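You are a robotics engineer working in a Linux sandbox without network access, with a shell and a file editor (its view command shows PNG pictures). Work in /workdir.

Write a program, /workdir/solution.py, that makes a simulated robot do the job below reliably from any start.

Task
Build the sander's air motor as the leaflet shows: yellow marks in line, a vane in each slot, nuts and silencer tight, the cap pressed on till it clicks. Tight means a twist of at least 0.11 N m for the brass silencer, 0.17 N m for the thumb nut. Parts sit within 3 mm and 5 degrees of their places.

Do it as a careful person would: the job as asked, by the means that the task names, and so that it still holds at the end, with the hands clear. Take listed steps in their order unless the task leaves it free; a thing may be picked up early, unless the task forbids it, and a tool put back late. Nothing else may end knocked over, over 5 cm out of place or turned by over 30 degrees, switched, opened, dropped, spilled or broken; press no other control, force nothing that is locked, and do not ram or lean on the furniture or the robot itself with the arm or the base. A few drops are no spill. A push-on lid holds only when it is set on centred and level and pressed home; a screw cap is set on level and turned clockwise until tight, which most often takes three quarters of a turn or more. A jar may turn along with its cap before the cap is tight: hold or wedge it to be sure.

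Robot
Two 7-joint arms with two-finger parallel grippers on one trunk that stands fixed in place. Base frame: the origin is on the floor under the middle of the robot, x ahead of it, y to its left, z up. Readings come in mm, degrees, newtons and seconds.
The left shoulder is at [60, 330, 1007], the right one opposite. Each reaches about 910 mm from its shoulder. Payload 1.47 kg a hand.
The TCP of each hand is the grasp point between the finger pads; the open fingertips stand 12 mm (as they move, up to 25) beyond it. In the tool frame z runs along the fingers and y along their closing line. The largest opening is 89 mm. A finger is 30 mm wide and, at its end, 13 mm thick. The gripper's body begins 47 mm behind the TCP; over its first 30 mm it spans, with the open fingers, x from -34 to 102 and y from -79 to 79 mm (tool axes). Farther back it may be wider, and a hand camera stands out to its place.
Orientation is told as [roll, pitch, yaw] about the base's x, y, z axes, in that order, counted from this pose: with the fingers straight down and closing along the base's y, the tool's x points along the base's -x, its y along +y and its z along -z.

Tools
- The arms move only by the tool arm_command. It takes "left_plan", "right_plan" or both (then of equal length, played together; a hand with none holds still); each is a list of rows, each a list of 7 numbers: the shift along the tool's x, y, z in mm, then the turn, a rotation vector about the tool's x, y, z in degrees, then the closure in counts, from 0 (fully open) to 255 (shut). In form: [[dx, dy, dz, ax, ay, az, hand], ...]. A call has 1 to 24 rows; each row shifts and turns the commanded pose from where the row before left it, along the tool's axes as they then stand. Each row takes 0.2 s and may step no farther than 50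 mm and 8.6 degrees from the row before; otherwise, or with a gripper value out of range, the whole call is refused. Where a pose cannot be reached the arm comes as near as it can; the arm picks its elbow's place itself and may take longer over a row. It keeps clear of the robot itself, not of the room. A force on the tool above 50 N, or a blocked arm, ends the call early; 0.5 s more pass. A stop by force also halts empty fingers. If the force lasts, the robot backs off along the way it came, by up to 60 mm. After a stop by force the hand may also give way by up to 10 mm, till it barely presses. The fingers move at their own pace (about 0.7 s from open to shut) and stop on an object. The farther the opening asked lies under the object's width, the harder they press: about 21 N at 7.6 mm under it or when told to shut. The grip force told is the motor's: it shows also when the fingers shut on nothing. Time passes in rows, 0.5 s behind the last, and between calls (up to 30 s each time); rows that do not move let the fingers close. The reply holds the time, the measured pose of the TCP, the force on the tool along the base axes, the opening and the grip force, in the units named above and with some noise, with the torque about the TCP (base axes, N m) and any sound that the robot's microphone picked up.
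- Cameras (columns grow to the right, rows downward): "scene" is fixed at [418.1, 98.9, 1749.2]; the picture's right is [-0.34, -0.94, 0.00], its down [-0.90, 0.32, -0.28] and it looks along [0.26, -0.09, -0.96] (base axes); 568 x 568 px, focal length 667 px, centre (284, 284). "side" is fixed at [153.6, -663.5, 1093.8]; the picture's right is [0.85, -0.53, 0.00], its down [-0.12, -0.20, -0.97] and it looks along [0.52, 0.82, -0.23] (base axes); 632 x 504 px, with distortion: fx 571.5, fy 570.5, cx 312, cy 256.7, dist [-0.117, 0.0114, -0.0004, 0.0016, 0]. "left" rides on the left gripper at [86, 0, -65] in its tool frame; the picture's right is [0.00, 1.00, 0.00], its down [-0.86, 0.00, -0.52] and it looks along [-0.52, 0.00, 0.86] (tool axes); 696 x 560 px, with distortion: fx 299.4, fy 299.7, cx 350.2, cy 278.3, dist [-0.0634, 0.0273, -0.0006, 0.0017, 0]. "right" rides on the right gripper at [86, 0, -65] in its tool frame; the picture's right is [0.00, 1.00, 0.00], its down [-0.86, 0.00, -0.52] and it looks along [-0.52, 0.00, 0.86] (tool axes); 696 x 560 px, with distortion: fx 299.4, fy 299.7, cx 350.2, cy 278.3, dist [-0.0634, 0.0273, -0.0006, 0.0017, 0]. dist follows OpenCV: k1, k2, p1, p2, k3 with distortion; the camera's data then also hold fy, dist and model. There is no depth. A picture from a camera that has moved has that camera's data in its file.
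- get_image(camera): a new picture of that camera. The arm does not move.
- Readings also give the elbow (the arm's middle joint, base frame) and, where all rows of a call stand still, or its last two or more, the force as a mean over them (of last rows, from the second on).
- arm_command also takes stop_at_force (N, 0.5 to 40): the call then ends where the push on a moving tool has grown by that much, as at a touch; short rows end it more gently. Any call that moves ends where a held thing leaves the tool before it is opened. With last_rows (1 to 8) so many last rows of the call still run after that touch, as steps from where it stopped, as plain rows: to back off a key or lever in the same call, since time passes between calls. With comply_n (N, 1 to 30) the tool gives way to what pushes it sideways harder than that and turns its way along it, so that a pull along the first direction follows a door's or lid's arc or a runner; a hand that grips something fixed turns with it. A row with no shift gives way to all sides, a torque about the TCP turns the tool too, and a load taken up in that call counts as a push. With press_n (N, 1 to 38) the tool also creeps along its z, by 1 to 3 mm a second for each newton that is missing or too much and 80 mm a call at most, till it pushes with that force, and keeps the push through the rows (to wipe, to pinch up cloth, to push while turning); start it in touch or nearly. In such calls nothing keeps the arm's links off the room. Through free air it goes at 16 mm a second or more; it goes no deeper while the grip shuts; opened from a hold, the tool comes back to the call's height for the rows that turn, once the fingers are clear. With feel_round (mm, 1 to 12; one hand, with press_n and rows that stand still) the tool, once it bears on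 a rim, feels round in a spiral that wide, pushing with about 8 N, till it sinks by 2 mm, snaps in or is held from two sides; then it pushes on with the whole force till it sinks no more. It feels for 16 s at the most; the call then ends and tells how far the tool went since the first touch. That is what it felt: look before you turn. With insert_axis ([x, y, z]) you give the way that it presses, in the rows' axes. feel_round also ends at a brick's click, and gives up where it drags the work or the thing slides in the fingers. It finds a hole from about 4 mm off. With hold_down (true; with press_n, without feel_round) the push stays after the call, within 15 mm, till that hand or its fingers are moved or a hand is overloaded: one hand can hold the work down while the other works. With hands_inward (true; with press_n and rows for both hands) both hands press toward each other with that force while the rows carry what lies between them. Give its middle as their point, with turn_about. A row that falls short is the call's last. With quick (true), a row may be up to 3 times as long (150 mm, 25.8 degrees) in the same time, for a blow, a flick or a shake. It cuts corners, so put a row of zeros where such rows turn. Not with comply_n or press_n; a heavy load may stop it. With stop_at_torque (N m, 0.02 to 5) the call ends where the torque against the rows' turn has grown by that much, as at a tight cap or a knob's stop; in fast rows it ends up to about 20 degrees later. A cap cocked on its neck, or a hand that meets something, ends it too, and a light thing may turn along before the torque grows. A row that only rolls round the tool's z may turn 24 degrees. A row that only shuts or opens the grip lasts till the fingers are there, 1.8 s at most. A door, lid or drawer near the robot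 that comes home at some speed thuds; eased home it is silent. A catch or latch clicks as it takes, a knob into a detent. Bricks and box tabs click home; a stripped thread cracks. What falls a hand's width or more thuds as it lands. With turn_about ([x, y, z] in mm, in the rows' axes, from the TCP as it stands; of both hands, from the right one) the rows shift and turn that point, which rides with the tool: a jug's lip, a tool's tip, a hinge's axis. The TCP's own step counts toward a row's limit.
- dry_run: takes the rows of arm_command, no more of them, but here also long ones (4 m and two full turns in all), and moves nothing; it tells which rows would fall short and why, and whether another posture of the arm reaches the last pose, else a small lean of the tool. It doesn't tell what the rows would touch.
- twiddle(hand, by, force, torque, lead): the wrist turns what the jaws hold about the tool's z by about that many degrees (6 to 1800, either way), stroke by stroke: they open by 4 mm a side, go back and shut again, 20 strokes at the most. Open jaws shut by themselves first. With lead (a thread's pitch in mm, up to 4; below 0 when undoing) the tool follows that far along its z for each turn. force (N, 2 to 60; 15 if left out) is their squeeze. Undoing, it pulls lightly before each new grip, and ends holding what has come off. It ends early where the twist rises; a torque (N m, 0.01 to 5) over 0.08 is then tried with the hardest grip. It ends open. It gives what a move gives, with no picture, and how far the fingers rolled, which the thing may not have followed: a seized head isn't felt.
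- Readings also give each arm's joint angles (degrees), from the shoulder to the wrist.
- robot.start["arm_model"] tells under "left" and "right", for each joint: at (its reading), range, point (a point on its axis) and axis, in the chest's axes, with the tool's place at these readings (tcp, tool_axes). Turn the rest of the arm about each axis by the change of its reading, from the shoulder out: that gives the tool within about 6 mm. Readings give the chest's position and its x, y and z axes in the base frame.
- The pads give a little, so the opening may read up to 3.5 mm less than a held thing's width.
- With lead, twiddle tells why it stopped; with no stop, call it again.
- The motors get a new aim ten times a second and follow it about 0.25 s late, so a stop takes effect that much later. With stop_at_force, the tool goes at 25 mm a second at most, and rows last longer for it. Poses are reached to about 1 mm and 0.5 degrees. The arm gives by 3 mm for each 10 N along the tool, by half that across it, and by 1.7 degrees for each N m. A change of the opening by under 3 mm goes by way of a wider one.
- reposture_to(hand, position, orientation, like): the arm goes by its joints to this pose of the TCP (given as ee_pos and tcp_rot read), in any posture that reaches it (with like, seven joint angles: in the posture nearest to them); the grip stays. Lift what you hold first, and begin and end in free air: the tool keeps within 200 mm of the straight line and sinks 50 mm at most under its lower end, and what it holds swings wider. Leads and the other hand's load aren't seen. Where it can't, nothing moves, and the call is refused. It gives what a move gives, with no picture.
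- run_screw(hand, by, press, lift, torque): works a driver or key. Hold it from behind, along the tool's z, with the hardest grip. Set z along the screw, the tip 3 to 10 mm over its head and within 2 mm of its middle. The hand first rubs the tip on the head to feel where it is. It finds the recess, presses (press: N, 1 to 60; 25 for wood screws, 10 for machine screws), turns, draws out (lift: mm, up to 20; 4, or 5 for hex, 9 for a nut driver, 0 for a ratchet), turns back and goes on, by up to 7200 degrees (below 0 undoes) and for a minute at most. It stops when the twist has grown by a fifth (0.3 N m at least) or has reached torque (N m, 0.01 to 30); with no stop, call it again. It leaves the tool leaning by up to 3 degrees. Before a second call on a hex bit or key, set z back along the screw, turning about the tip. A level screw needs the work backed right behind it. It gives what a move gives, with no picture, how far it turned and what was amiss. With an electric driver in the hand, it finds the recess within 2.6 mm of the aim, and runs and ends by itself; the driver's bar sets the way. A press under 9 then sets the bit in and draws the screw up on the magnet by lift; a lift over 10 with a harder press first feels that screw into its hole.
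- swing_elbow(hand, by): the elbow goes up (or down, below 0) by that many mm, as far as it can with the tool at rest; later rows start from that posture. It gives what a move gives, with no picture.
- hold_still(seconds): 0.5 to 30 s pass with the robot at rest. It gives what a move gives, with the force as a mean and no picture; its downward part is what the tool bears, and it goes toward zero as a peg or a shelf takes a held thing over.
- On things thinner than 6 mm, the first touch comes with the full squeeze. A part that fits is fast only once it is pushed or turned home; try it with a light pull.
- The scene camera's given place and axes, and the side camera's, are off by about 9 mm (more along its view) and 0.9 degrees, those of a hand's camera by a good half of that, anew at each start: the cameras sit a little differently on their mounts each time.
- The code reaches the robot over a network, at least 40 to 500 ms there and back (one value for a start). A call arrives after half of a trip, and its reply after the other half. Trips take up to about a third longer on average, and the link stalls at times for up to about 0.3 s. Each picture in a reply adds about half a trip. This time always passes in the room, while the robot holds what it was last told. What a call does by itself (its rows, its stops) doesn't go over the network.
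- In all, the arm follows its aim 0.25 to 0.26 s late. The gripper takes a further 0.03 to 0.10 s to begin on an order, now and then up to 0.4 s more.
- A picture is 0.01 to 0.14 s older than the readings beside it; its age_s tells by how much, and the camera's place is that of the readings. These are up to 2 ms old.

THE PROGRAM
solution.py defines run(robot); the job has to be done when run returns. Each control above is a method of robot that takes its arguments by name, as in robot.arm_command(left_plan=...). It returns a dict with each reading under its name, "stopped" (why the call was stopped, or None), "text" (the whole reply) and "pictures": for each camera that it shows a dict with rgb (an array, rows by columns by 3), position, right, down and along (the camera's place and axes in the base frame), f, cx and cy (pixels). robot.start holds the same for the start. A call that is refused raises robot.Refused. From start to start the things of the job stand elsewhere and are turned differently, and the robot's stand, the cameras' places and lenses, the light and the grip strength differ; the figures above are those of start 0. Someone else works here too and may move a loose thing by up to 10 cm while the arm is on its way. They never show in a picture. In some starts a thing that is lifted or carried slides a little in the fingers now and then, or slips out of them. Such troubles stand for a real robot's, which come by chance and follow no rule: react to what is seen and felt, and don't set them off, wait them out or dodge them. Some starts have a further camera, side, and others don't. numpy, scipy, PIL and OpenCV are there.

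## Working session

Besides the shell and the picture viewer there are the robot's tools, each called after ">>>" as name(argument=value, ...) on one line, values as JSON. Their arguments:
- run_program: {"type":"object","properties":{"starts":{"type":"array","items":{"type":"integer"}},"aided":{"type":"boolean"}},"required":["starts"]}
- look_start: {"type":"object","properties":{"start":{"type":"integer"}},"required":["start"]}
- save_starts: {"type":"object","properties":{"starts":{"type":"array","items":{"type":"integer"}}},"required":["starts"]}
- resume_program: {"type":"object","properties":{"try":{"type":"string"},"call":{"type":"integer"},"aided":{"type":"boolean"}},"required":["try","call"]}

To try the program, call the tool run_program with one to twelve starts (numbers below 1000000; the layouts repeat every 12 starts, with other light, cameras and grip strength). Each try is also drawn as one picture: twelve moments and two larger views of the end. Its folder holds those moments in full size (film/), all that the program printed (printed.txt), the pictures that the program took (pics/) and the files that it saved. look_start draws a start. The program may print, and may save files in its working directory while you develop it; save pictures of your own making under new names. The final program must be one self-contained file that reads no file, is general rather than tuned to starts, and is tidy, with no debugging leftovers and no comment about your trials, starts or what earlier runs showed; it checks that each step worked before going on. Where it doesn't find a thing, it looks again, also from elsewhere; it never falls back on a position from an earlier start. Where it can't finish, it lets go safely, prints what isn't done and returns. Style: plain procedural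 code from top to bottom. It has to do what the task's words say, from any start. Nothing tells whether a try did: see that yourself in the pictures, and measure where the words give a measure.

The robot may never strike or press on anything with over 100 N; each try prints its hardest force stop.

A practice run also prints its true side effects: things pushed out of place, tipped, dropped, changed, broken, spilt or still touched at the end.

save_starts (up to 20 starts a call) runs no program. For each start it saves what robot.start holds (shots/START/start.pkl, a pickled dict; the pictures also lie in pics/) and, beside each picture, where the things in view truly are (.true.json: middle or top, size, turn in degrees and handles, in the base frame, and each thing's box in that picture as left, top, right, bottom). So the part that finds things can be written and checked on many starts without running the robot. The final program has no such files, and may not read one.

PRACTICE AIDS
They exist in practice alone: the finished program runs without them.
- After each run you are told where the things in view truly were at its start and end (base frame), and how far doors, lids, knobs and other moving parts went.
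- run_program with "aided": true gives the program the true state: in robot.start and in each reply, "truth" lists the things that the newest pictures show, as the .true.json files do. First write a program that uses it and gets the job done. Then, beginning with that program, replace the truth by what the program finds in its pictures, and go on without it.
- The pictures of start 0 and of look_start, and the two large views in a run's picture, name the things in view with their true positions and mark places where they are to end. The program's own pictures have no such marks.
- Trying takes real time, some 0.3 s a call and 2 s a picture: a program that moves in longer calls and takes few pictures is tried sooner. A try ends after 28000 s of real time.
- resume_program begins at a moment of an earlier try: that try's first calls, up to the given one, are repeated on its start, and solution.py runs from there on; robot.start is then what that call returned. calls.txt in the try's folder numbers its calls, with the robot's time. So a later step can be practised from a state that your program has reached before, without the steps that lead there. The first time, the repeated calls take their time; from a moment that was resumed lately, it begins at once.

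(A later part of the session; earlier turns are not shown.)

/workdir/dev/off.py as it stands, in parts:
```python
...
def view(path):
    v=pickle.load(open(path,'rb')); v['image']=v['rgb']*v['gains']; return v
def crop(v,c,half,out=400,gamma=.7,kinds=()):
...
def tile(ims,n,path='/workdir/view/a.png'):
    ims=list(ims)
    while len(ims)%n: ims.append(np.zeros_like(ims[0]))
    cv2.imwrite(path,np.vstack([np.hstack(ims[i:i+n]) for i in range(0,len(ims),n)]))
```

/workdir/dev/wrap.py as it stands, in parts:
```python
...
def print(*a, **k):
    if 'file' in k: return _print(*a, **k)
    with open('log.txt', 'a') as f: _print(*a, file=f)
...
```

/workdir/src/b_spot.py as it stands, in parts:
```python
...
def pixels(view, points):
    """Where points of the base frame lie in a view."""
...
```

```bash
cd /workdir && cat dev/mk.sh dev/wrap.py dev/full.py dev/off.py dev/ed.py dev/tr.py
```

```text
#!/bin/bash
# mk.sh [resume pickle] [list of step numbers] [chaos dict]
cd /workdir && (cat src/[a-y]_*.py dev/wrap.py; echo "RESUME, ONLY, CHAOS = '$1', ${2:-None}, ${3:-dict()}"; cat dev/full.py) > solution.py && python3 -m py_compile solution.py

# ---- dev wrapper
import pickle, os, time as _time
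np.set_printoptions(precision=2, suppress=True, linewidth=200)
_print = print
def print(*a, **k):
    if 'file' in k: return _print(*a, **k)
    with open('log.txt', 'a') as f: _print(*a, file=f)
_command, _look, _log = command, look, dict(n=0, t0=_time.time())
def command(name, **a):
    r = _command(name, **a); _log['n'] += 1
    if r.get('truth') is not None: _log['truth'] = r['truth']
    if 'time' in r:
        h = a.get('hand') or ('left' if 'left_plan' in a else 'right' if 'right_plan' in a else _log.get('h', 'left')); _log['h'] = h
        o = {k: v for k, v in a.items() if not k.endswith('plan')}
        extra = [k + ':' + str(v) for k, v in r.items() if not k.startswith(('left', 'right', 'chest')) and k not in ('text', 'time', 'pictures', 'truth', 'stopped')]
        with open('trace.txt', 'a') as f:
            print(_log['n'], r['time'], name[:7], h[0], len(a.get(h + '_plan', [])), o or '', r[h + '_ee_pos'], r[h + '_tcp_rot'], 'F', r[h + '_contact_force'], 'T', r[h + '_wrist_torque'], 'w', r[h + '_grip_width'], r[h + '_gripper_force'], 'J', [round(j) for j in r[h + '_joint angles']], (r['stopped'] or '')[:70], *[e for e in extra if not e.startswith('stopped in')], file=f)
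    return r
def look(camera):
    v = _look(camera)
    pickle.dump({k: x for k, x in v.items() if k != 'image'} | dict(gains=state['gains'][camera], truth=_log.get('truth'), held=state['held'].get(camera), things=dict(state['things']), bench=state['bench'], housing=dict(state['housing'])), open(f"v{_log['n']:04d}.pkl", 'wb'))
    if camera in state['held'] and _log.get('truth'):
        name, held = state['held'][camera]['name'], state['held'][camera]['pose']; k = kind_of(name)
        mid = carry(v['tool'] @ held, (0, 0, dict(bearing=5, rotor=34, cylinder=16, vane=15.7, plate=7.5, nut=9, cap=7, silencer=21)[k]))
        near = [t for t in _log['truth'] if t['name'].endswith(k)]
        if near:
            t = min(near, key=lambda t: np.linalg.norm(t['centre'] - mid))
            print('  TRUE', _log['n'], name, (t['centre'] - mid).round(1), 'tool', ((t['centre'] - mid) @ v['tool'][:3, :3]).round(1), 'tilt', t['tilt'], 'w', opening(camera))
    return v
def save(tag):
    pickle.dump(({k: v for k, v in state.items() if k != 'robot'}, _log['n']), open(f'state_{tag}.pkl', 'wb'))
    print('SAVED', tag, 'call', _log['n'], 'sim', state['reading']['time'], 'real', round(_time.time() - _log['t0']))
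def restore(robot, path):
    s, n = pickle.load(open(path, 'rb')); state.update(s); state['robot'] = robot; _log['n'] = n
    if 'time' in robot.start: state['reading'] = robot.start
def show(tag, T):
    print(tag, T[:3, 3].round(2), turn_of(T).round(1))
def start_up(robot, path):
    restore(robot, path); state.setdefault('taken', set()); state.setdefault('held', {})
def told(r):
    print('   |', ' | '.join(l for l in r['text'].split('\n') if not l.startswith(('left_', 'right_', 'chest', 'time')))[:260])
import traceback
_begin, _persist, _run, _follow = begin, persist, run, follow
ALL = list(STEPS)
def begin(robot):
    global STEPS
    _begin(robot) if not RESUME else restore(robot, RESUME)
    STEPS = [s for k, s in enumerate(ALL) if (k >= state.get('next', 0)) and (k in ONLY if ONLY else True)]
    _log['rng'] = np.random.default_rng(int(abs(state['reading']['left_ee_pos'][0]) * 10)); _log['chaos'] = dict(CHAOS)
def persist(title, step, *a):
    print('==', title)
    try:
        _persist(title, step, *a)
    except Trouble as e:
        _print('FAILED', title, repr(e)); print(traceback.format_exc()); look('scene'); raise
    k = [s[0] for s in ALL].index(title) + 1 if title in [s[0] for s in ALL] else 99
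    state['next'] = k; save(str(k))
    if k == len(ALL): _print('ALL DONE')
def follow(hand, poses, **o):
    held = state['held'].get(hand)
    if held and not o and len(poses) > 8 and _log['chaos'].get(kind_of(held['name']), 0) > 0 and held['name'] not in state['strayed']:
        rng = _log['rng']; _log['chaos'][kind_of(held['name'])] -= 1
        k = rng.integers(3, max(4, len(poses) // 2)); _follow(hand, poses[:k])
        at = state['aim'][hand]; ahead = np.radians(bearing_of(hand, at))
        lean = pose(turn=rng.choice([-1, 1]) * rng.uniform(35, 60) * np.array([np.cos(ahead), np.sin(ahead), 0]))
        tipped = raised(at, 25); tipped[:3, :3] = lean[:3, :3] @ at[:3, :3]
        _follow(hand, line(hand, at, tipped, 20)); print('  CHAOS drop', held['name'], at[:3, 3].round())
        set_fingers(hand, held['width'] + 25); ask_opening(hand, 0); _follow(hand, line(hand, state['aim'][hand], at, 20))
        return 'the held thing left the tool'
    return _follow(hand, poses, **o)
def run(robot):
    try:
        _run(robot)
    except Exception as e:
        print(traceback.format_exc()); _print('CRASH', repr(e))
import glob,pickle,sys,time
exec(''.join(open(f).read() for f in sorted(glob.glob('/workdir/src/[a-y]_*.py'))))
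np.set_printoptions(precision=2, suppress=True, linewidth=200)
def load(path): state.update(pickle.load(open(path,'rb'))[0])
def view(path):
    v=pickle.load(open(path,'rb')); v['image']=v['rgb']*v['gains']; return v
def crop(v,c,half,out=400,gamma=.7,kinds=()):
    u,w=pixels(v,np.array(c,float)); h=half*v['f']/np.linalg.norm(np.array(c)-v['eye'][:3,3]); s=out/(2*h)
    M=np.array([[-s,0,out/2+s*u],[0,-s,out/2+s*w]])
    im=cv2.warpAffine(v['rgb'],M,(out,out),flags=cv2.INTER_CUBIC)[...,::-1]; im=(255*(im/255.)**gamma).astype('u1').copy()
    for kind,T in kinds:
        m=match_edges(v,kind,T,1.5); P=pixels(v,carry(T,m[0]))
        for p,q,ok in zip(P,m[1],m[3]):
            cv2.circle(im,tuple((M@[*p,1]*16).astype(int)),16,(0,255,0) if ok and np.linalg.norm(p-q)<.8 else (255,0,255),-1,cv2.LINE_AA,4)
    return im
def pads(v): return carry(v['tool'],(0,0,25))
def tile(ims,n,path='/workdir/view/a.png'):
    ims=list(ims)
    while len(ims)%n: ims.append(np.zeros_like(ims[0]))
    cv2.imwrite(path,np.vstack([np.hstack(ims[i:i+n]) for i in range(0,len(ims),n)]))
def sub(path, old, new, count=1):
    path='/workdir/src/'+path; s=open(path).read(); assert old in s, (path, old); open(path,'w').write(s.replace(old,new,count))
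def between(path, start, end, new):
    path='/workdir/src/'+path; s=open(path).read(); a=s.index(start); b=s.index(end,a+1) if end else len(s); open(path,'w').write(s[:a]+new+s[b:])
import sys,re,glob
for d in sys.argv[1:]:
    out=[]
    for l in open(d+'/log.txt'):
        m=re.match(r'\s+TRUE (\d+) (.*?) \[(.*?)\] tool \[(.*?)\] tilt (\S+) w (\S+)',l)
        if m:
            v=[float(x) for x in m[3].split()]
            if max(map(abs,v))>1.9 or float(m[5])>1: out.append(f"{m[1]} {m[2]} {v} t{m[5]} w{m[6]}")
        if 'LOST' in l or 'not held' in l or 'touched on' in l: out.append(l.strip())
    print(d,'; '.join(out))
```

```bash
cd /workdir && nproc && free -g && df -h /workdir | tail -1 && dev/mk.sh && echo ok
```

```text
2
               total        used        free      shared  buff/cache   available
Mem:               3           0           3           0           0           3
Swap:              0           0           0
/dev/vda        252G  3.3G   78G   5% /
ok
```

>>> run_program(starts=[0,1,2,4,7,9,11,14,17], aided=true)

```text
start 0: the program ran to its end; ended at 877 s after 322 calls; force stops 0; side effects: none; picture: runs/024_start0/film.png
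truly, at the start (base frame, mm): ball bearing middle [556.0, 184.0, 745.0], turned -111.0 degrees; ball bearing middle [570.0, 269.0, 745.0], turned -127.0 degrees; slotted rotor middle [847.0, 190.0, 784.0], turned -95.0 degrees; motor cylinder middle [684.0, 273.0, 756.0], turned -123.0 degrees; rotor vane middle [545.0, -54.0, 764.0], turned 12.0 degrees; rotor vane middle [553.0, -91.0, 764.0], turned 12.0 degrees; rotor vane middle [561.0, -128.0, 764.0], turned 12.0 degrees; rotor vane middle [569.0, -165.0, 764.0], turned 12.0 degrees; rotor vane middle [577.0, -203.0, 764.0], turned 12.0 degrees; end plate middle [675.0, -140.0, 748.0], turned -101.0 degrees; thumb nut middle [824.0, -53.0, 749.0], turned -101.0 degrees; thumb nut middle [780.0, -192.0, 749.0], turned -123.0 degrees; dust cap middle [724.0, -268.0, 747.0], turned -59.0 degrees; brass silencer middle [842.0, 131.0, 786.0], turned -95.0 degrees; vane block middle [561.0, -128.0, 750.0], turned -78.0 degrees
truly, at the end (base frame, mm): ball bearing middle [680.0, 60.0, 820.0], turned -113.0 degrees; ball bearing middle [680.0, 60.0, 773.0], turned -135.0 degrees; slotted rotor middle [681.0, 61.0, 790.0], turned -131.0 degrees; motor cylinder middle [680.0, 60.0, 794.0], turned -90.0 degrees; rotor vane middle [689.0, 46.0, 794.0], turned 124.0 degrees; rotor vane middle [695.0, 64.0, 794.0], turned -164.0 degrees; rotor vane middle [682.0, 76.0, 794.0], turned -92.0 degrees; rotor vane middle [668.0, 66.0, 794.0], turned -23.0 degrees; rotor vane middle [670.0, 48.0, 794.0], turned 52.0 degrees; end plate middle [680.0, 60.0, 818.0], turned -90.0 degrees; thumb nut middle [680.0, 105.0, 829.0], turned -111.0 degrees; thumb nut middle [680.0, 15.0, 829.0], turned -143.0 degrees; dust cap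 middle [680.0, 60.0, 829.0], turned -44.0 degrees; brass silencer middle [680.0, -34.0, 792.0], turned 102.0 degrees
ALL DONE

start 1: the program ran to its end; ended at 896 s after 343 calls; force stops 0; side effects: none; picture: runs/024_start1/film.png
truly, at the start (base frame, mm): ball bearing middle [539.0, 158.0, 745.0], turned -111.0 degrees; ball bearing middle [537.0, 259.0, 745.0], turned -116.0 degrees; slotted rotor middle [798.0, 223.0, 784.0], turned -60.0 degrees; motor cylinder middle [677.0, 251.0, 756.0], turned -123.0 degrees; rotor vane middle [524.0, -108.0, 764.0], turned 2.0 degrees; rotor vane middle [526.0, -146.0, 764.0], turned 2.0 degrees; rotor vane middle [527.0, -184.0, 764.0], turned 2.0 degrees; rotor vane middle [529.0, -222.0, 764.0], turned 2.0 degrees; rotor vane middle [531.0, -260.0, 764.0], turned 2.0 degrees; end plate middle [643.0, -183.0, 748.0], turned -57.0 degrees; thumb nut middle [724.0, -88.0, 749.0], turned -92.0 degrees; thumb nut middle [805.0, -168.0, 749.0], turned -62.0 degrees; dust cap middle [701.0, -293.0, 747.0], turned -73.0 degrees; brass silencer middle [828.0, 171.0, 786.0], turned -60.0 degrees; vane block middle [527.0, -184.0, 750.0], turned -88.0 degrees
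truly, at the end (base frame, mm): ball bearing middle [680.0, 60.0, 820.0], turned -125.0 degrees; ball bearing middle [680.0, 60.0, 773.0], turned -135.0 degrees; slotted rotor middle [680.0, 60.0, 790.0], turned -60.0 degrees; motor cylinder middle [680.0, 60.0, 794.0], turned -90.0 degrees; rotor vane middle [689.0, 45.0, 794.0], turned 124.0 degrees; rotor vane middle [696.0, 64.0, 794.0], turned -165.0 degrees; rotor vane middle [682.0, 75.0, 794.0], turned -94.0 degrees; rotor vane middle [668.0, 66.0, 794.0], turned -24.0 degrees; rotor vane middle [670.0, 49.0, 794.0], turned 50.0 degrees; end plate middle [680.0, 60.0, 818.0], turned -90.0 degrees; thumb nut middle [680.0, 105.0, 829.0], turned -140.0 degrees; thumb nut middle [680.0, 15.0, 829.0], turned -70.0 degrees; dust cap middle [680.0, 60.0, 827.0], turned -58.0 degrees; brass silencer middle [680.0, -34.0, 792.0], turned 72.0 degrees; vane block middle [527.0, -183.0, 750.0], turned -88.0 degrees
ALL DONE

start 2: the program ran to its end; ended at 755 s after 327 calls; force stops 0; side effects: none; picture: runs/024_start2/film.png
truly, at the start (base frame, mm): ball bearing middle [536.0, 222.0, 745.0], turned -104.0 degrees; ball bearing middle [625.0, 284.0, 745.0], turned -77.0 degrees; slotted rotor middle [782.0, 190.0, 784.0], turned -84.0 degrees; motor cylinder middle [738.0, 313.0, 756.0], turned -123.0 degrees; rotor vane middle [594.0, -159.0, 764.0], turned 1.0 degrees; rotor vane middle [595.0, -197.0, 764.0], turned 1.0 degrees; rotor vane middle [596.0, -235.0, 764.0], turned 1.0 degrees; rotor vane middle [597.0, -273.0, 764.0], turned 1.0 degrees; rotor vane middle [597.0, -311.0, 764.0], turned 1.0 degrees; end plate middle [700.0, -142.0, 748.0], turned -84.0 degrees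; thumb nut middle [803.0, -11.0, 749.0], turned -67.0 degrees; thumb nut middle [746.0, -236.0, 749.0], turned -69.0 degrees; dust cap middle [702.0, -315.0, 747.0], turned -82.0 degrees; brass silencer middle [788.0, 130.0, 786.0], turned -84.0 degrees; rotor block middle [785.0, 164.0, 756.0], turned -84.0 degrees
truly, at the end (base frame, mm): ball bearing middle [680.0, 60.0, 820.0], turned -117.0 degrees; ball bearing middle [680.0, 60.0, 773.0], turned -90.0 degrees; slotted rotor middle [680.0, 60.0, 790.0], turned -59.0 degrees; motor cylinder middle [680.0, 60.0, 794.0], turned -90.0 degrees; rotor vane middle [688.0, 46.0, 794.0], turned 125.0 degrees; rotor vane middle [670.0, 49.0, 794.0], turned 51.0 degrees; rotor vane middle [695.0, 64.0, 794.0], turned -165.0 degrees; rotor vane middle [681.0, 76.0, 794.0], turned -93.0 degrees; rotor vane middle [667.0, 66.0, 794.0], turned -22.0 degrees; end plate middle [680.0, 60.0, 818.0], turned -90.0 degrees; thumb nut middle [680.0, 105.0, 829.0], turned -77.0 degrees; thumb nut middle [680.0, 15.0, 829.0], turned -82.0 degrees; dust cap middle [680.0, 60.0, 829.0], turned -52.0 degrees; brass silencer middle [680.0, -34.0, 792.0], turned 64.0 degrees; vane block middle [596.0, -233.0, 750.0], turned -89.0 degrees
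ALL DONE

start 4: the program ran to its end; ended at 714 s after 328 calls; force stops 0; side effects: none; picture: runs/024_start4/film.png
truly, at the start (base frame, mm): ball bearing middle [613.0, 201.0, 745.0], turned -82.0 degrees; ball bearing middle [693.0, 171.0, 745.0], turned -106.0 degrees; slotted rotor middle [859.0, 167.0, 784.0], turned -105.0 degrees; motor cylinder middle [677.0, 313.0, 756.0], turned -92.0 degrees; rotor vane middle [521.0, -145.0, 764.0], turned 3.0 degrees; rotor vane middle [523.0, -183.0, 764.0], turned 3.0 degrees; rotor vane middle [525.0, -221.0, 764.0], turned 3.0 degrees; rotor vane middle [527.0, -259.0, 764.0], turned 3.0 degrees; rotor vane middle [529.0, -297.0, 764.0], turned 3.0 degrees; end plate middle [609.0, -205.0, 748.0], turned -98.0 degrees; thumb nut middle [716.0, -176.0, 749.0], turned -61.0 degrees; thumb nut middle [769.0, -138.0, 749.0], turned -88.0 degrees; dust cap middle [710.0, -299.0, 747.0], turned -107.0 degrees; brass silencer middle [843.0, 109.0, 786.0], turned -105.0 degrees; vane block middle [525.0, -221.0, 750.0], turned -87.0 degrees
truly, at the end (base frame, mm): ball bearing middle [680.0, 60.0, 773.0], turned -90.0 degrees; ball bearing middle [680.0, 60.0, 820.0], turned -112.0 degrees; slotted rotor middle [680.0, 60.0, 790.0], turned -130.0 degrees; motor cylinder middle [680.0, 60.0, 794.0], turned -90.0 degrees; rotor vane middle [689.0, 46.0, 794.0], turned 126.0 degrees; rotor vane middle [696.0, 64.0, 794.0], turned -164.0 degrees; rotor vane middle [681.0, 75.0, 794.0], turned -91.0 degrees; rotor vane middle [667.0, 66.0, 794.0], turned -23.0 degrees; rotor vane middle [670.0, 48.0, 794.0], turned 52.0 degrees; end plate middle [680.0, 59.0, 818.0], turned -90.0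 degrees; thumb nut middle [680.0, 15.0, 829.0], turned -77.0 degrees; thumb nut middle [680.0, 105.0, 829.0], turned -85.0 degrees; dust cap middle [680.0, 59.0, 827.0], turned -77.0 degrees; brass silencer middle [680.0, -34.0, 792.0], turned 107.0 degrees; vane block middle [525.0, -219.0, 750.0], turned -87.0 degrees
ALL DONE

start 7: the program ran to its end; ended at 955 s after 431 calls; force stops 0; side effects: none; picture: runs/024_start7/film.png
truly, at the start (base frame, mm): ball bearing middle [708.0, 193.0, 745.0], turned -81.0 degrees; ball bearing middle [599.0, 299.0, 745.0], turned -96.0 degrees; slotted rotor middle [847.0, 149.0, 784.0], turned -97.0 degrees; motor cylinder middle [758.0, 304.0, 756.0], turned -118.0 degrees; rotor vane middle [602.0, -84.0, 764.0], turned 1.0 degrees; rotor vane middle [603.0, -122.0, 764.0], turned 1.0 degrees; rotor vane middle [604.0, -160.0, 764.0], turned 1.0 degrees; rotor vane middle [605.0, -198.0, 764.0], turned 1.0 degrees; rotor vane middle [605.0, -236.0, 764.0], turned 1.0 degrees; end plate middle [713.0, -130.0, 748.0], turned -74.0 degrees; thumb nut middle [846.0, -133.0, 749.0], turned -80.0 degrees; thumb nut middle [895.0, -128.0, 749.0], turned -85.0 degrees; dust cap middle [718.0, -245.0, 747.0], turned -97.0 degrees; brass silencer middle [840.0, 89.0, 786.0], turned -97.0 degrees; vane block middle [604.0, -160.0, 750.0], turned -89.0 degrees
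truly, at the end (base frame, mm): ball bearing middle [680.0, 60.0, 820.0], turned -95.0 degrees; ball bearing middle [680.0, 60.0, 773.0], turned -113.0 degrees; slotted rotor middle [680.0, 60.0, 790.0], turned -130.0 degrees; motor cylinder middle [680.0, 60.0, 794.0], turned -90.0 degrees; rotor vane middle [689.0, 46.0, 794.0], turned 126.0 degrees; rotor vane middle [695.0, 64.0, 794.0], turned -162.0 degrees; rotor vane middle [681.0, 75.0, 794.0], turned -90.0 degrees; rotor vane middle [667.0, 66.0, 794.0], turned -22.0 degrees; rotor vane middle [670.0, 48.0, 794.0], turned 54.0 degrees; end plate middle [680.0, 60.0, 818.0], turned -90.0 degrees; thumb nut middle [680.0, 15.0, 829.0], turned -94.0 degrees; thumb nut middle [680.0, 105.0, 829.0], turned -157.0 degrees; dust cap middle [680.0, 60.0, 827.0], turned -84.0 degrees; brass silencer middle [680.0, -34.0, 792.0], turned 142.0 degrees; vane block middle [604.0, -160.0, 750.0], turned -89.0 degrees
ALL DONE

start 9: the program ran to its end; ended at 798 s after 328 calls; force stops 0; side effects: none; picture: runs/024_start9/film.png
truly, at the start (base frame, mm): ball bearing middle [573.0, 177.0, 745.0], turned -91.0 degrees; ball bearing middle [619.0, 304.0, 745.0], turned -119.0 degrees; slotted rotor middle [871.0, 172.0, 784.0], turned -114.0 degrees; motor cylinder middle [739.0, 236.0, 756.0], turned -83.0 degrees; rotor vane middle [563.0, -117.0, 764.0], turned -4.0 degrees; rotor vane middle [560.0, -155.0, 764.0], turned -4.0 degrees; rotor vane middle [557.0, -193.0, 764.0], turned -4.0 degrees; rotor vane middle [554.0, -231.0, 764.0], turned -4.0 degrees; rotor vane middle [551.0, -269.0, 764.0], turned -4.0 degrees; end plate middle [722.0, -195.0, 748.0], turned -93.0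 degrees; thumb nut middle [766.0, -5.0, 749.0], turned -94.0 degrees; thumb nut middle [770.0, -100.0, 749.0], turned -65.0 degrees; dust cap middle [745.0, -318.0, 747.0], turned -59.0 degrees; brass silencer middle [846.0, 117.0, 786.0], turned -114.0 degrees; vane block middle [557.0, -193.0, 750.0], turned -94.0 degrees
truly, at the end (base frame, mm): ball bearing middle [681.0, 60.0, 820.0], turned -88.0 degrees; ball bearing middle [680.0, 60.0, 773.0], turned -135.0 degrees; slotted rotor middle [681.0, 61.0, 790.0], turned -132.0 degrees; motor cylinder middle [680.0, 60.0, 794.0], turned -90.0 degrees; rotor vane middle [689.0, 46.0, 794.0], turned 124.0 degrees; rotor vane middle [696.0, 64.0, 794.0], turned -165.0 degrees; rotor vane middle [682.0, 75.0, 794.0], turned -93.0 degrees; rotor vane middle [667.0, 67.0, 794.0], turned -23.0 degrees; rotor vane middle [670.0, 49.0, 794.0], turned 50.0 degrees; end plate middle [680.0, 60.0, 818.0], turned -90.0 degrees; thumb nut middle [680.0, 105.0, 829.0], turned -124.0 degrees; thumb nut middle [680.0, 15.0, 829.0], turned -73.0 degrees; dust cap middle [681.0, 60.0, 829.0], turned -23.0 degrees; brass silencer middle [680.0, -34.0, 792.0], turned 83.0 degrees; vane block middle [557.0, -194.0, 750.0], turned -94.0 degrees
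ALL DONE

start 11: the program ran to its end; ended at 894 s after 382 calls; force stops 0; side effects: none; picture: runs/024_start11/film.png
truly, at the start (base frame, mm): ball bearing middle [585.0, 155.0, 745.0], turned -72.0 degrees; ball bearing middle [609.0, 322.0, 745.0], turned -74.0 degrees; slotted rotor middle [828.0, 207.0, 784.0], turned -124.0 degrees; motor cylinder middle [670.0, 205.0, 756.0], turned -68.0 degrees; rotor vane middle [582.0, -132.0, 764.0], turned 8.0 degrees; rotor vane middle [587.0, -169.0, 764.0], turned 8.0 degrees; rotor vane middle [593.0, -207.0, 764.0], turned 8.0 degrees; rotor vane middle [598.0, -245.0, 764.0], turned 8.0 degrees; rotor vane middle [604.0, -282.0, 764.0], turned 8.0 degrees; end plate middle [687.0, -155.0, 748.0], turned -95.0 degrees; thumb nut middle [791.0, -114.0, 749.0], turned -122.0 degrees; thumb nut middle [779.0, -239.0, 749.0], turned -54.0 degrees; dust cap middle [708.0, -289.0, 747.0], turned -113.0 degrees; brass silencer middle [794.0, 157.0, 786.0], turned -124.0 degrees; vane block middle [593.0, -207.0, 750.0], turned -82.0 degrees
truly, at the end (base frame, mm): ball bearing middle [680.0, 60.0, 773.0], turned -67.0 degrees; ball bearing middle [680.0, 60.0, 820.0], turned -90.0 degrees; slotted rotor middle [681.0, 60.0, 790.0], turned -61.0 degrees; motor cylinder middle [680.0, 60.0, 794.0], turned -90.0 degrees; rotor vane middle [689.0, 46.0, 794.0], turned 123.0 degrees; rotor vane middle [670.0, 49.0, 794.0], turned 50.0 degrees; rotor vane middle [695.0, 63.0, 794.0], turned -166.0 degrees; rotor vane middle [682.0, 76.0, 794.0], turned -94.0 degrees; rotor vane middle [667.0, 66.0, 794.0], turned 155.0 degrees; end plate middle [680.0, 60.0, 818.0], turned -90.0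 degrees; thumb nut middle [680.0, 105.0, 829.0], turned -134.0 degrees; thumb nut middle [680.0, 15.0, 829.0], turned -50.0 degrees; dust cap middle [680.0, 60.0, 827.0], turned -86.0 degrees; brass silencer middle [680.0, -34.0, 792.0], turned 36.0 degrees; vane block middle [593.0, -206.0, 750.0], turned -81.0 degrees
ALL DONE

start 14: the program ran to its end; ended at 407 s after 167 calls; force stops 0; side effects: none; picture: runs/024_start14/film.png
truly, at the start (base frame, mm): ball bearing middle [536.0, 222.0, 745.0], turned -104.0 degrees; ball bearing middle [625.0, 284.0, 745.0], turned -77.0 degrees; slotted rotor middle [782.0, 190.0, 784.0], turned -84.0 degrees; motor cylinder middle [738.0, 313.0, 756.0], turned -123.0 degrees; rotor vane middle [594.0, -159.0, 764.0], turned 1.0 degrees; rotor vane middle [595.0, -197.0, 764.0], turned 1.0 degrees; rotor vane middle [596.0, -235.0, 764.0], turned 1.0 degrees; rotor vane middle [597.0, -273.0, 764.0], turned 1.0 degrees; rotor vane middle [597.0, -311.0, 764.0], turned 1.0 degrees; end plate middle [700.0, -142.0, 748.0], turned -84.0 degrees; thumb nut middle [803.0, -11.0, 749.0], turned -67.0 degrees; thumb nut middle [746.0, -236.0, 749.0], turned -69.0 degrees; dust cap middle [702.0, -315.0, 747.0], turned -82.0 degrees; brass silencer middle [788.0, 130.0, 786.0], turned -84.0 degrees; vane block middle [596.0, -235.0, 750.0], turned -89.0 degrees
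truly, at the end (base frame, mm): ball bearing middle [536.0, 222.0, 745.0], turned -104.0 degrees; ball bearing middle [680.0, 59.0, 773.0], turned -92.0 degrees; slotted rotor middle [681.0, 59.0, 790.0], turned -132.0 degrees; motor cylinder middle [680.0, 60.0, 794.0], turned -90.0 degrees; rotor vane middle [594.0, -158.0, 764.0], turned 1.0 degrees; rotor vane middle [595.0, -196.0, 764.0], turned 1.0 degrees; rotor vane middle [596.0, -234.0, 764.0], turned 1.0 degrees; rotor vane middle [596.0, -272.0, 764.0], turned 1.0 degrees; rotor vane middle [609.0, -410.0, 742.0], turned 21.0 degrees; end plate middle [700.0, -142.0, 748.0], turned -84.0 degrees; thumb nut middle [803.0, -11.0, 749.0], turned -67.0 degrees; thumb nut middle [746.0, -236.0, 749.0], turned -69.0 degrees; dust cap middle [702.0, -315.0, 747.0], turned -82.0 degrees; brass silencer middle [788.0, 130.0, 786.0], turned -84.0 degrees; vane block middle [596.0, -234.0, 750.0], turned -89.0 degrees
FAILED vane 1 Trouble('the vane is nowhere to be seen')

start 17: the program ran to its end; ended at 804 s after 321 calls; force stops 0; side effects: none; picture: runs/024_start17/film.png
truly, at the start (base frame, mm): ball bearing middle [529.0, 196.0, 745.0], turned -103.0 degrees; ball bearing middle [627.0, 330.0, 745.0], turned -53.0 degrees; slotted rotor middle [845.0, 211.0, 784.0], turned -129.0 degrees; motor cylinder middle [680.0, 226.0, 756.0], turned -107.0 degrees; rotor vane middle [535.0, -179.0, 764.0], turned 19.0 degrees; rotor vane middle [548.0, -215.0, 764.0], turned 19.0 degrees; rotor vane middle [560.0, -251.0, 764.0], turned 19.0 degrees; rotor vane middle [572.0, -287.0, 764.0], turned 19.0 degrees; rotor vane middle [584.0, -323.0, 764.0], turned 19.0 degrees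; end plate middle [581.0, -64.0, 748.0], turned -57.0 degrees; thumb nut middle [814.0, -70.0, 749.0], turned -85.0 degrees; thumb nut middle [804.0, -198.0, 749.0], turned -56.0 degrees; dust cap middle [740.0, -322.0, 747.0], turned -86.0 degrees; brass silencer middle [808.0, 164.0, 786.0], turned -129.0 degrees; vane block middle [560.0, -251.0, 750.0], turned -71.0 degrees
truly, at the end (base frame, mm): ball bearing middle [680.0, 60.0, 773.0], turned -112.0 degrees; ball bearing middle [680.0, 60.0, 820.0], turned -89.0 degrees; slotted rotor middle [681.0, 60.0, 790.0], turned -132.0 degrees; motor cylinder middle [680.0, 60.0, 794.0], turned -90.0 degrees; rotor vane middle [689.0, 46.0, 794.0], turned 123.0 degrees; rotor vane middle [670.0, 48.0, 794.0], turned 51.0 degrees; rotor vane middle [697.0, 64.0, 794.0], turned -167.0 degrees; rotor vane middle [682.0, 76.0, 794.0], turned -94.0 degrees; rotor vane middle [667.0, 66.0, 794.0], turned -25.0 degrees; end plate middle [680.0, 60.0, 818.0], turned -90.0 degrees; thumb nut middle [680.0, 105.0, 829.0], turned -88.0 degrees; thumb nut middle [680.0, 15.0, 829.0], turned -67.0 degrees; dust cap middle [680.0, 60.0, 827.0], turned -56.0 degrees; brass silencer middle [680.0, -34.0, 792.0], turned 15.0 degrees; vane block middle [560.0, -252.0, 750.0], turned -71.0 degrees
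ALL DONE
```

```bash
cd /workdir && cp -r src src_v3; for d in runs/024_*; do echo $d; grep -n -E "trying again|fell short|touched on|not held|examined|set down|Stopped" $d/log.txt | cut -c1-170; done
```

```text
runs/024_start0
runs/024_start1
133:upper bearing: the bearing slipped in the fingers; trying again
147:  examined bearing 2 tilt 0 middle [536.97 158.07 744.85] [536.97 158.07 739.85] [ 0.  -0.  21.3]
runs/024_start11
110:vane 5: the vane slipped in the fingers; trying again
130:  examined vane 5 tilt 90 middle [ 609.35 -291.68  761.64] [ 596.92 -282.25  761.64] [83.  41.2 41.2]
133:  set down [-0.36  0.75  0.29] [0.1 0.6 0.7] [39.0, 19.4, -32.9, 134.4, 20.3, 30.8, -14.4]
154:  examined vane 5 tilt 90 middle [ 500.29 -295.4   741.64] [ 499.17 -279.84  741.64] [90.   3.2  3.2]
157:  set down [-0.33  0.37  1.06] [ 0.3 -0.4  1.1] [91.7, -54.2, -110.9, 142.9, -44.8, 21.2, 127.2]
178:  examined vane 5 tilt 0 middle [ 499.9  -280.6   755.53] [ 499.9  -280.6   739.93] [  0.    0.  155.6]
182:  fell short 0 None [-17.44   6.16 -43.79] [-0.47 -0.    4.5 ] [175.1, -73.7, -92.0, 61.2, -76.1, 90.2, 13.9]
183:  fell short 1 None [-17.19   5.89 -44.77] [-0.48 -0.    4.6 ] [175.2, -73.6, -92.0, 61.0, -76.0, 90.3, 14.0]
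runs/024_start14
63:vane 1: the vane slipped in the fingers; trying again
175:Stopped: the vane is nowhere to be seen. Not done: vane 1, vane 2, vane 3, vane 4, vane 5, end plate, upper bearing, nut 1, nut 2, tightening nut 1, tightening nut 2,
runs/024_start17
runs/024_start2
runs/024_start4
163:  fell short 0 None [-5.19 -0.58  2.2 ] [ 0.2  0.1 -0.1] [26.2, -29.3, -41.8, 131.9, -19.9, 72.1, -65.3]
runs/024_start7
158:nut 2: the nut could not be gripped; trying again
164:nut 2: the nut could not be gripped; trying again
184:  examined nut 2 tilt 0 middle [ 895.36 -128.11  750.57] [ 895.36 -128.11  739.57] [  -0.     0.  -158.9]
188:  set down [ 0.26 -0.7   0.37] [ 0.  -0.2  0. ] [77.2, 73.6, -66.9, 118.9, 44.7, 25.4, 55.7]
209:  examined nut 2 tilt 0 middle [ 619.19 -339.58  750.53] [ 619.19 -339.58  739.53] [ 0.  -0.   2.9]
213:  fell short 0 None [ 28.57 -15.48 -30.44] [ 0.83 -0.2   2.  ] [175.5, -61.8, -117.1, 69.1, -51.9, 58.0, 175.4]
214:  fell short 1 None [ 25.93 -14.02 -29.7 ] [ 0.12 -0.21  1.71] [175.5, -63.5, -114.9, 67.8, -53.6, 59.6, 175.2]
215:nut 2: the robot refused: it found no way there; nothing moved; trying again
217:  set down [ 0.69  0.05 -0.1 ] [-0.5 -0.3  0.8] [131.6, -38.1, -136.6, 120.6, -35.2, 18.8, 164.4]
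238:  examined nut 2 tilt 0 middle [ 620.99 -340.24  750.46] [ 620.99 -340.24  739.46] [   0.     0.  -160.9]
242:  fell short 0 None [ 25.03 -12.62 -29.44] [0.44 0.1  1.78] [175.7, -62.9, -115.6, 68.0, -53.0, 59.5, 175.3]
243:  fell short 1 None [ 23.15 -12.39 -29.93] [ 0.28 -0.2   1.31] [175.3, -64.2, -113.6, 67.6, -55.0, 60.4, 175.3]
244:nut 2: the robot refused: it found no way there; nothing moved; trying again
246:  set down [ 0.42 -0.48  0.2 ] [-0.4  0.6 -0.1] [129.7, -39.1, -134.9, 120.2, -35.5, 19.8, 162.8]
267:  examined nut 2 tilt 0 middle [ 621.65 -340.94  750.53] [ 621.65 -340.94  739.53] [ 0.  -0.  -1.5]
271:  fell short 0 None [ 26.56 -15.39 -31.82] [0.62 0.09 2.54] [175.9, -60.8, -118.3, 69.0, -49.8, 57.8, 175.1]
272:  fell short 1 None [ 23.38 -14.33 -31.19] [ 0.29 -0.21  1.6 ] [175.5, -62.9, -115.3, 67.8, -52.8, 59.4, 175.0]
runs/024_start9
151:  touched on the way down 11.969975729210205 [-0.1  0.3  1.4]
152:nut 2: the nut could not be gripped; trying again
177:cap: the cap could not be gripped; trying again
```

```bash
cd /workdir && sed -n '/== vane 1/,$p' runs/024_start14/log.txt | cut -c1-200 | head -70; ls runs/024_start14/*.pkl | tail -40 | xargs -n1 basename | tr '\n' ' '
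```

```text
== vane 1
  vane 5 seen 0.97 off 6.5 [ 597.47 -310.58  747.9 ] [ 0.  -0.   3.7]
  grasp vane 5 right w 3.6 cost 9 lean 6 droop 0.52 roll 178 -> lean 6 droop 0.86 roll 162 tilt 0 at [671.  48. 792.]
  down [-0.37  0.72  0.89] [ 0.6 -0.4  0.1] [-0.5, 21.9, 2.5, 121.4, -1.0, 30.9, -1.2]
vane 1: the vane slipped in the fingers; trying again
  survey bearing 2 [541.25 217.5  739.9 ] [0. 0. 0.]
  survey rotor block [784.33 161.83 739.9 ] [0.  0.  9.2]
  survey vane block [ 602.  -231.   739.9] [0. 0. 1.]
  survey plate [ 704.5  -140.17  739.9 ] [0.  0.  5.7]
  survey nut 1 [804.69  -9.19 739.9 ] [0. 0. 0.]
  survey nut 2 [ 751.25 -232.5   739.9 ] [0. 0. 0.]
  survey cap [ 707.  -309.   739.9] [0. 0. 0.]
    vane (0, 0, 0) 1 score -0 iou 0.00 share 0.06 of 174 tilt 0 low 753.9
    vane (0, 0, 0) 1 score -0 iou 0.00 share 0.06 of 174 tilt 0 low 753.9
    vane (0, 0, 0) 0.75 score -0 iou 0.00 share 0.28 of 174 tilt 6 low 703.4
    vane (0, 0, 0) 0.75 score -0 iou 0.00 share 0.28 of 174 tilt 6 low 703.4
    vane (90, 0, 0) 1 score -0 iou 0.00 share 0.24 of 174 tilt 90 low 753.9
    vane (90, 0, 0) 1 score -0 iou 0.00 share 0.19 of 174 tilt 90 low 753.9
    vane (90, 0, 0) 0.75 score -1 iou 0.02 share 0.14 of 174 tilt 91 low 734.5
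    vane (90, 0, 0) 0.75 score -1 iou 0.02 share 0.16 of 174 tilt 89 low 733.6
    vane (0, 90, 0) 1 score -0 iou 0.01 share 0.18 of 174 tilt 90 low 753.9
    vane (0, 90, 0) 1 score -0 iou 0.01 share 0.18 of 174 tilt 90 low 753.9
    vane (0, 90, 0) 0.75 score -1 iou 0.04 share 0.22 of 174 tilt 87 low 725.8
    vane (0, 90, 0) 0.75 score -1 iou 0.04 share 0.22 of 174 tilt 91 low 727.3
    vane (0, 0, 0) 1 score -0 iou 0.00 share 0.07 of 174 tilt 0 low 753.9
    vane (0, 0, 0) 1 score -0 iou 0.00 share 0.07 of 174 tilt 0 low 753.9
    vane (0, 0, 0) 0.75 score -0 iou 0.01 share 0.24 of 174 tilt 7 low 710.7
    vane (0, 0, 0) 0.75 score -0 iou 0.01 share 0.24 of 174 tilt 7 low 710.7
    vane (90, 0, 0) 1 score -0 iou 0.00 share 0.11 of 174 tilt 90 low 753.9
    vane (90, 0, 0) 1 score -0 iou 0.00 share 0.12 of 174 tilt 90 low 753.9
    vane (90, 0, 0) 0.75 score -0 iou 0.01 share 0.25 of 174 tilt 76 low 715.6
    vane (90, 0, 0) 0.75 score -0 iou 0.01 share 0.23 of 174 tilt 101 low 716.2
    vane (0, 90, 0) 1 score -0 iou 0.00 share 0.13 of 174 tilt 90 low 753.9
    vane (0, 90, 0) 1 score -0 iou 0.00 share 0.13 of 174 tilt 90 low 753.9
    vane (0, 90, 0) 0.75 score -0 iou 0.01 share 0.20 of 174 tilt 87 low 710.9
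    vane (0, 90, 0) 0.75 score -0 iou 0.01 share 0.20 of 174 tilt 92 low 711.4
    vane (0, 0, 0) 1 score -0 iou 0.00 share 0.00 of 1 tilt 0 low 759.9
    vane (0, 0, 0) 1 score -0 iou 0.00 share 0.00 of 1 tilt 0 low 759.9
    vane (0, 0, 0) 0.75 score -1 iou 0.02 share 0.05 of 174 tilt 4 low 742.2
    vane (0, 0, 0) 0.75 score -1 iou 0.02 share 0.07 of 174 tilt 9 low 746.1
    vane (90, 0, 0) 1 score -3 iou 0.08 share 0.19 of 174 tilt 90 low 759.9
    vane (90, 0, 0) 1 score -3 iou 0.08 share 0.21 of 174 tilt 90 low 759.9
    vane (90, 0, 0) 0.75 score -2 iou 0.08 share 0.25 of 174 tilt 90 low 759.2
    vane (90, 0, 0) 0.75 score -2 iou 0.08 share 0.22 of 174 tilt 90 low 759.1
    vane (0, 90, 0) 1 score -3 iou 0.06 share 0.15 of 174 tilt 90 low 759.9
    vane (0, 90, 0) 1 score -4 iou 0.08 share 0.15 of 174 tilt 90 low 759.9
    vane (0, 90, 0) 0.75 score -3 iou 0.10 share 0.16 of 174 tilt 91 low 753.0
    vane (0, 90, 0) 0.75 score -3 iou 0.09 share 0.17 of 174 tilt 87 low 753.4
  survey vane block [ 591.93 -233.46  739.9 ] [0.  0.  0.5]
  survey vane block [ 597.5  -233.54  739.9 ] [0. 0. 0.]
    vane (0, 0, 0) 1 score -0 iou 0.00 share 0.03 of 174 tilt 0 low 753.9
    vane (0, 0, 0) 1 score -0 iou 0.00 share 0.04 of 174 tilt 0 low 753.9
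    vane (0, 0, 0) 0.75 score -0 iou 0.00 share 0.27 of 174 tilt 11 low 705.0
    vane (0, 0, 0) 0.75 score -0 iou 0.00 share 0.27 of 174 tilt 11 low 705.0
    vane (90, 0, 0) 1 score -0 iou 0.00 share 0.12 of 174 tilt 90 low 753.9
    vane (90, 0, 0) 1 score -0 iou 0.00 share 0.10 of 174 tilt 90 low 753.9
    vane (90, 0, 0) 0.75 score -1 iou 0.03 share 0.23 of 174 tilt 95 low 711.2
    vane (90, 0, 0) 0.75 score -1 iou 0.03 share 0.18 of 174 tilt 84 low 713.0
    vane (0, 90, 0) 1 score -0 iou 0.00 share 0.13 of 174 tilt 90 low 753.9
    vane (0, 90, 0) 1 score -0 iou 0.00 share 0.10 of 174 tilt 90 low 753.9
    vane (0, 90, 0) 0.75 score -0 iou 0.02 share 0.23 of 174 tilt 90 low 708.5
    vane (0, 90, 0) 0.75 score -0 iou 0.02 share 0.21 of 174 tilt 91 low 708.3
  survey vane block [ 594.93 -230.14  739.9 ] [0.  0.  1.3]
    vane (0, 0, 0) 1 score -0 iou 0.00 share 0.03 of 174 tilt 0 low 759.9
    vane (0, 0, 0) 1 score -0 iou 0.00 share 0.00 of 1 tilt 0 low 759.9
    vane (0, 0, 0) 0.75 score -0 iou 0.00 share 0.15 of 174 tilt 0 low 770.6
    vane (0, 0, 0) 0.75 score -0 iou 0.00 share 0.15 of 174 tilt 0 low 770.6
    vane (90, 0, 0) 1 score -0 iou 0.00 share 0.11 of 174 tilt 90 low 759.9
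    vane (90, 0, 0) 1 score -0 iou 0.00 share 0.13 of 174 tilt 90 low 759.9
    vane (90, 0, 0) 0.75 score -0 iou 0.00 share 0.00 of 1 tilt 90 low 781.9
v0058.pkl v0061.pkl v0064.pkl v0066.pkl v0072.pkl v0079.pkl v0082.pkl v0083.pkl v0086.pkl v0094.pkl v0096.pkl v0098.pkl v0100.pkl v0102.pkl v0104.pkl v0106.pkl v0108.pkl v0110.pkl v0112.pkl v0115.pkl v0118.pkl v0121.pkl v0124.pkl v0126.pkl v0128.pkl v0130.pkl v0134.pkl v0137.pkl v0139.pkl v0141.pkl v0145.pkl v0148.pkl v0150.pkl v0152.pkl v0155.pkl v0157.pkl v0159.pkl v0161.pkl v0165.pkl v0166.pkl 
```

```bash
cd /workdir && export OMP_NUM_THREADS=1 && cat > dev/q.py <<'E'
exec(open('/workdir/dev/off.py').read())
d='/workdir/runs/024_start14/'
ims=[]
for n in [94,96,98,100,102,145,148,150,152,155,157,159]:
    v=view(d+f'v{n:04d}.pkl')
    print(n,v.get('hand'),v['eye'][:3,3], pixels(v,np.array([609,-410,742.])))
    ims.append(crop(v,(609,-410,742),70,240))
tile(ims,6)
E
python3 dev/q.py; grep -n "" runs/024_start14/trace.txt | sed -n '84,104p' | cut -c1-200
```

```text
94 None [ 391.92   12.98 1774.3 ] [550.08 368.36]
96 right [ 653.08 -230.02  882.9 ] [ 92.04 300.94]
98 right [ 789.54 -272.17  881.51] [469.64 416.07]
100 right [ 683.48 -370.13  882.6 ] [ 555.34 -135.34]
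102 right [ 693.71 -408.58  883.4 ] [570.28   4.98]
145 left [ 599.04   52.91 1036.25] [-194.73  135.54]
148 right [ 525.87 -140.28  883.32] [140.77 423.65]
150 right [ 669.97 -157.72  882.6 ] [644.4  372.24]
152 right [ 584.16 -271.94  882.32] [  64.76 -489.3 ]
155 right [ 544.48 -343.53 1026.92] [316.37 203.29]
157 right [ 644.42 -270.66  880.91] [143.75 281.45]
159 right [ 777.65 -323.35  882.91] [431.48 391.9 ]
84:123 284.6 arm_com r 17  [719.5, -171.3, 969.6] [-0.1, -0.1, -6.3] F [0.6, 0.5, 0.1] T [-0.02, 0.01, 0.0] w 89.1 0.1 J [26, 52, -32, 44, 24, 89, -168] 
85:125 288.1 arm_com r 10  [680.0, -305.9, 824.2] [-0.1, 0.2, -47.6] F [-1.2, 0.4, 0.4] T [0.03, 0.01, 0.0] w 89.1 0.0 J [33, 46, -42, 86, 34, 61, -149] 
86:127 293.7 arm_com r 22  [680.2, -306.5, 824.7] [0.1, -0.1, -167.8] F [0.6, 0.5, -0.1] T [0.01, 0.0, 0.0] w 89.1 0.2 J [43, 56, -60, 85, 50, 69, -37] 
87:129 299.2 arm_com r 22  [680.9, -308.8, 822.3] [0.0, -0.1, 72.2] F [-0.9, 0.7, 0.4] T [-0.01, 0.01, 0.01] w 89.1 0.0 J [47, 66, -73, 83, 64, 77, 78] 
88:131 306.1 arm_com r 24  [411.8, -461.8, 993.5] [0.2, 0.2, -127.4] F [0.6, 0.6, -0.4] T [0.01, -0.03, -0.02] w 89.1 0.1 J [102, 31, -132, 131, 24, 72, -94] 
89:132 307.2 arm_com r 2  [399.6, -468.7, 998.1] [0.2, 0.1, -120.2] F [-0.2, 1.0, 1.0] T [0.02, -0.01, -0.02] w 89.1 0.1 J [104, 32, -135, 132, 23, 73, -103] 
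90:133 311.8 arm_com l 19  [599.6, 18.7, 971.5] [-0.1, 0.1, -9.8] F [-0.7, -0.7, 0.1] T [0.0, -0.01, -0.01] w 89.1 0.0 J [34, 31, -6, 74, 3, 75, -162] 
91:135 317.3 arm_com l 19  [401.0, 469.2, 1001.7] [0.0, 0.2, 119.9] F [0.0, -0.1, -0.2] T [-0.03, -0.02, 0.01] w 89.1 0.0 J [9, -24, -27, 132, -11, 70, -72] 
92:136 321.1 arm_com r 15  [609.4, -231.8, 823.6] [0.0, -0.1, -39.7] F [0.1, 0.1, 0.0] T [0.0, 0.02, 0.0] w 89.1 0.2 J [143, -42, -123, 104, -42, 58, -104] 
93:138 326.7 arm_com r 22  [609.1, -230.5, 825.6] [-0.1, 0.0, -159.5] F [0.0, -0.2, 0.8] T [-0.02, -0.03, 0.03] w 89.1 0.1 J [153, -34, -137, 105, -29, 52, 9] 
94:140 332.2 arm_com r 22  [608.4, -230.8, 824.8] [0.0, 0.0, 80.1] F [-0.3, 0.9, 0.0] T [-0.02, 0.03, -0.02] w 89.1 0.0 J [154, -34, -138, 105, -28, 52, 128] 
95:142 339.3 arm_com r 24  [400.6, -469.0, 999.8] [0.1, 0.1, -119.7] F [0.0, -1.1, 0.1] T [0.0, -0.02, 0.01] w 89.1 0.0 J [126, 24, -152, 132, 12, 70, -93] 
96:143 340.3 arm_com r 1  [400.8, -468.8, 999.9] [0.1, 0.0, -119.9] F [-0.2, 0.2, 0.3] T [0.04, 0.02, 0.01] w 89.1 0.1 J [126, 24, -152, 132, 12, 70, -93] 
97:144 344.7 arm_com l 18  [685.4, 54.6, 973.2] [0.1, 0.1, -4.1] F [-0.4, -0.5, 0.0] T [-0.02, -0.02, 0.01] w 89.1 0.0 J [26, 53, -6, 36, 5, 91, -162] 
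98:146 349.9 arm_com l 18  [400.5, 469.2, 999.7] [-0.2, 0.3, 120.4] F [-0.4, 0.0, -0.7] T [0.0, 0.03, 0.02] w 89.1 0.1 J [11, -24, -29, 132, -12, 70, -71] 
99:147 353.6 arm_com r 15  [593.4, -189.8, 824.9] [0.2, 0.0, -35.3] F [-0.6, 1.5, -0.2] T [0.0, -0.01, 0.0] w 89.1 0.2 J [156, -34, -136, 107, -29, 52, -111] 
100:149 359.3 arm_com r 22  [594.4, -191.0, 824.1] [-0.2, 0.1, -155.4] F [0.0, 0.6, 0.5] T [0.0, -0.04, 0.0] w 89.1 0.1 J [155, -34, -135, 106, -30, 52, 10] 
101:151 364.7 arm_com r 22  [594.4, -189.4, 824.2] [0.1, 0.0, 84.7] F [-0.6, 0.1, 0.6] T [0.01, 0.03, -0.03] w 89.1 0.0 J [157, -33, -137, 106, -28, 52, 129] 
102:153 372.2 arm_com r 24  [610.6, -311.1, 938.2] [0.0, 0.4, -116.1] F [-0.6, 0.1, 0.3] T [-0.03, -0.04, 0.0] w 89.1 0.0 J [123, -43, -102, 98, -43, 75, -34] 
103:154 375.5 arm_com r 13  [619.4, -381.2, 968.5] [0.3, 0.0, -25.5] F [-0.9, 0.7, -0.6] T [0.02, -0.02, 0.01] w 89.1 0.1 J [118, -55, -90, 90, -55, 89, -127] 
104:156 378.7 arm_com r 8  [695.9, -335.9, 822.4] [0.1, 0.1, -50.7] F [0.0, 0.1, 0.8] T [-0.07, 0.01, 0.03] w 89.1 0.2 J [138, -67, -109, 78, -63, 78, -100] 
```

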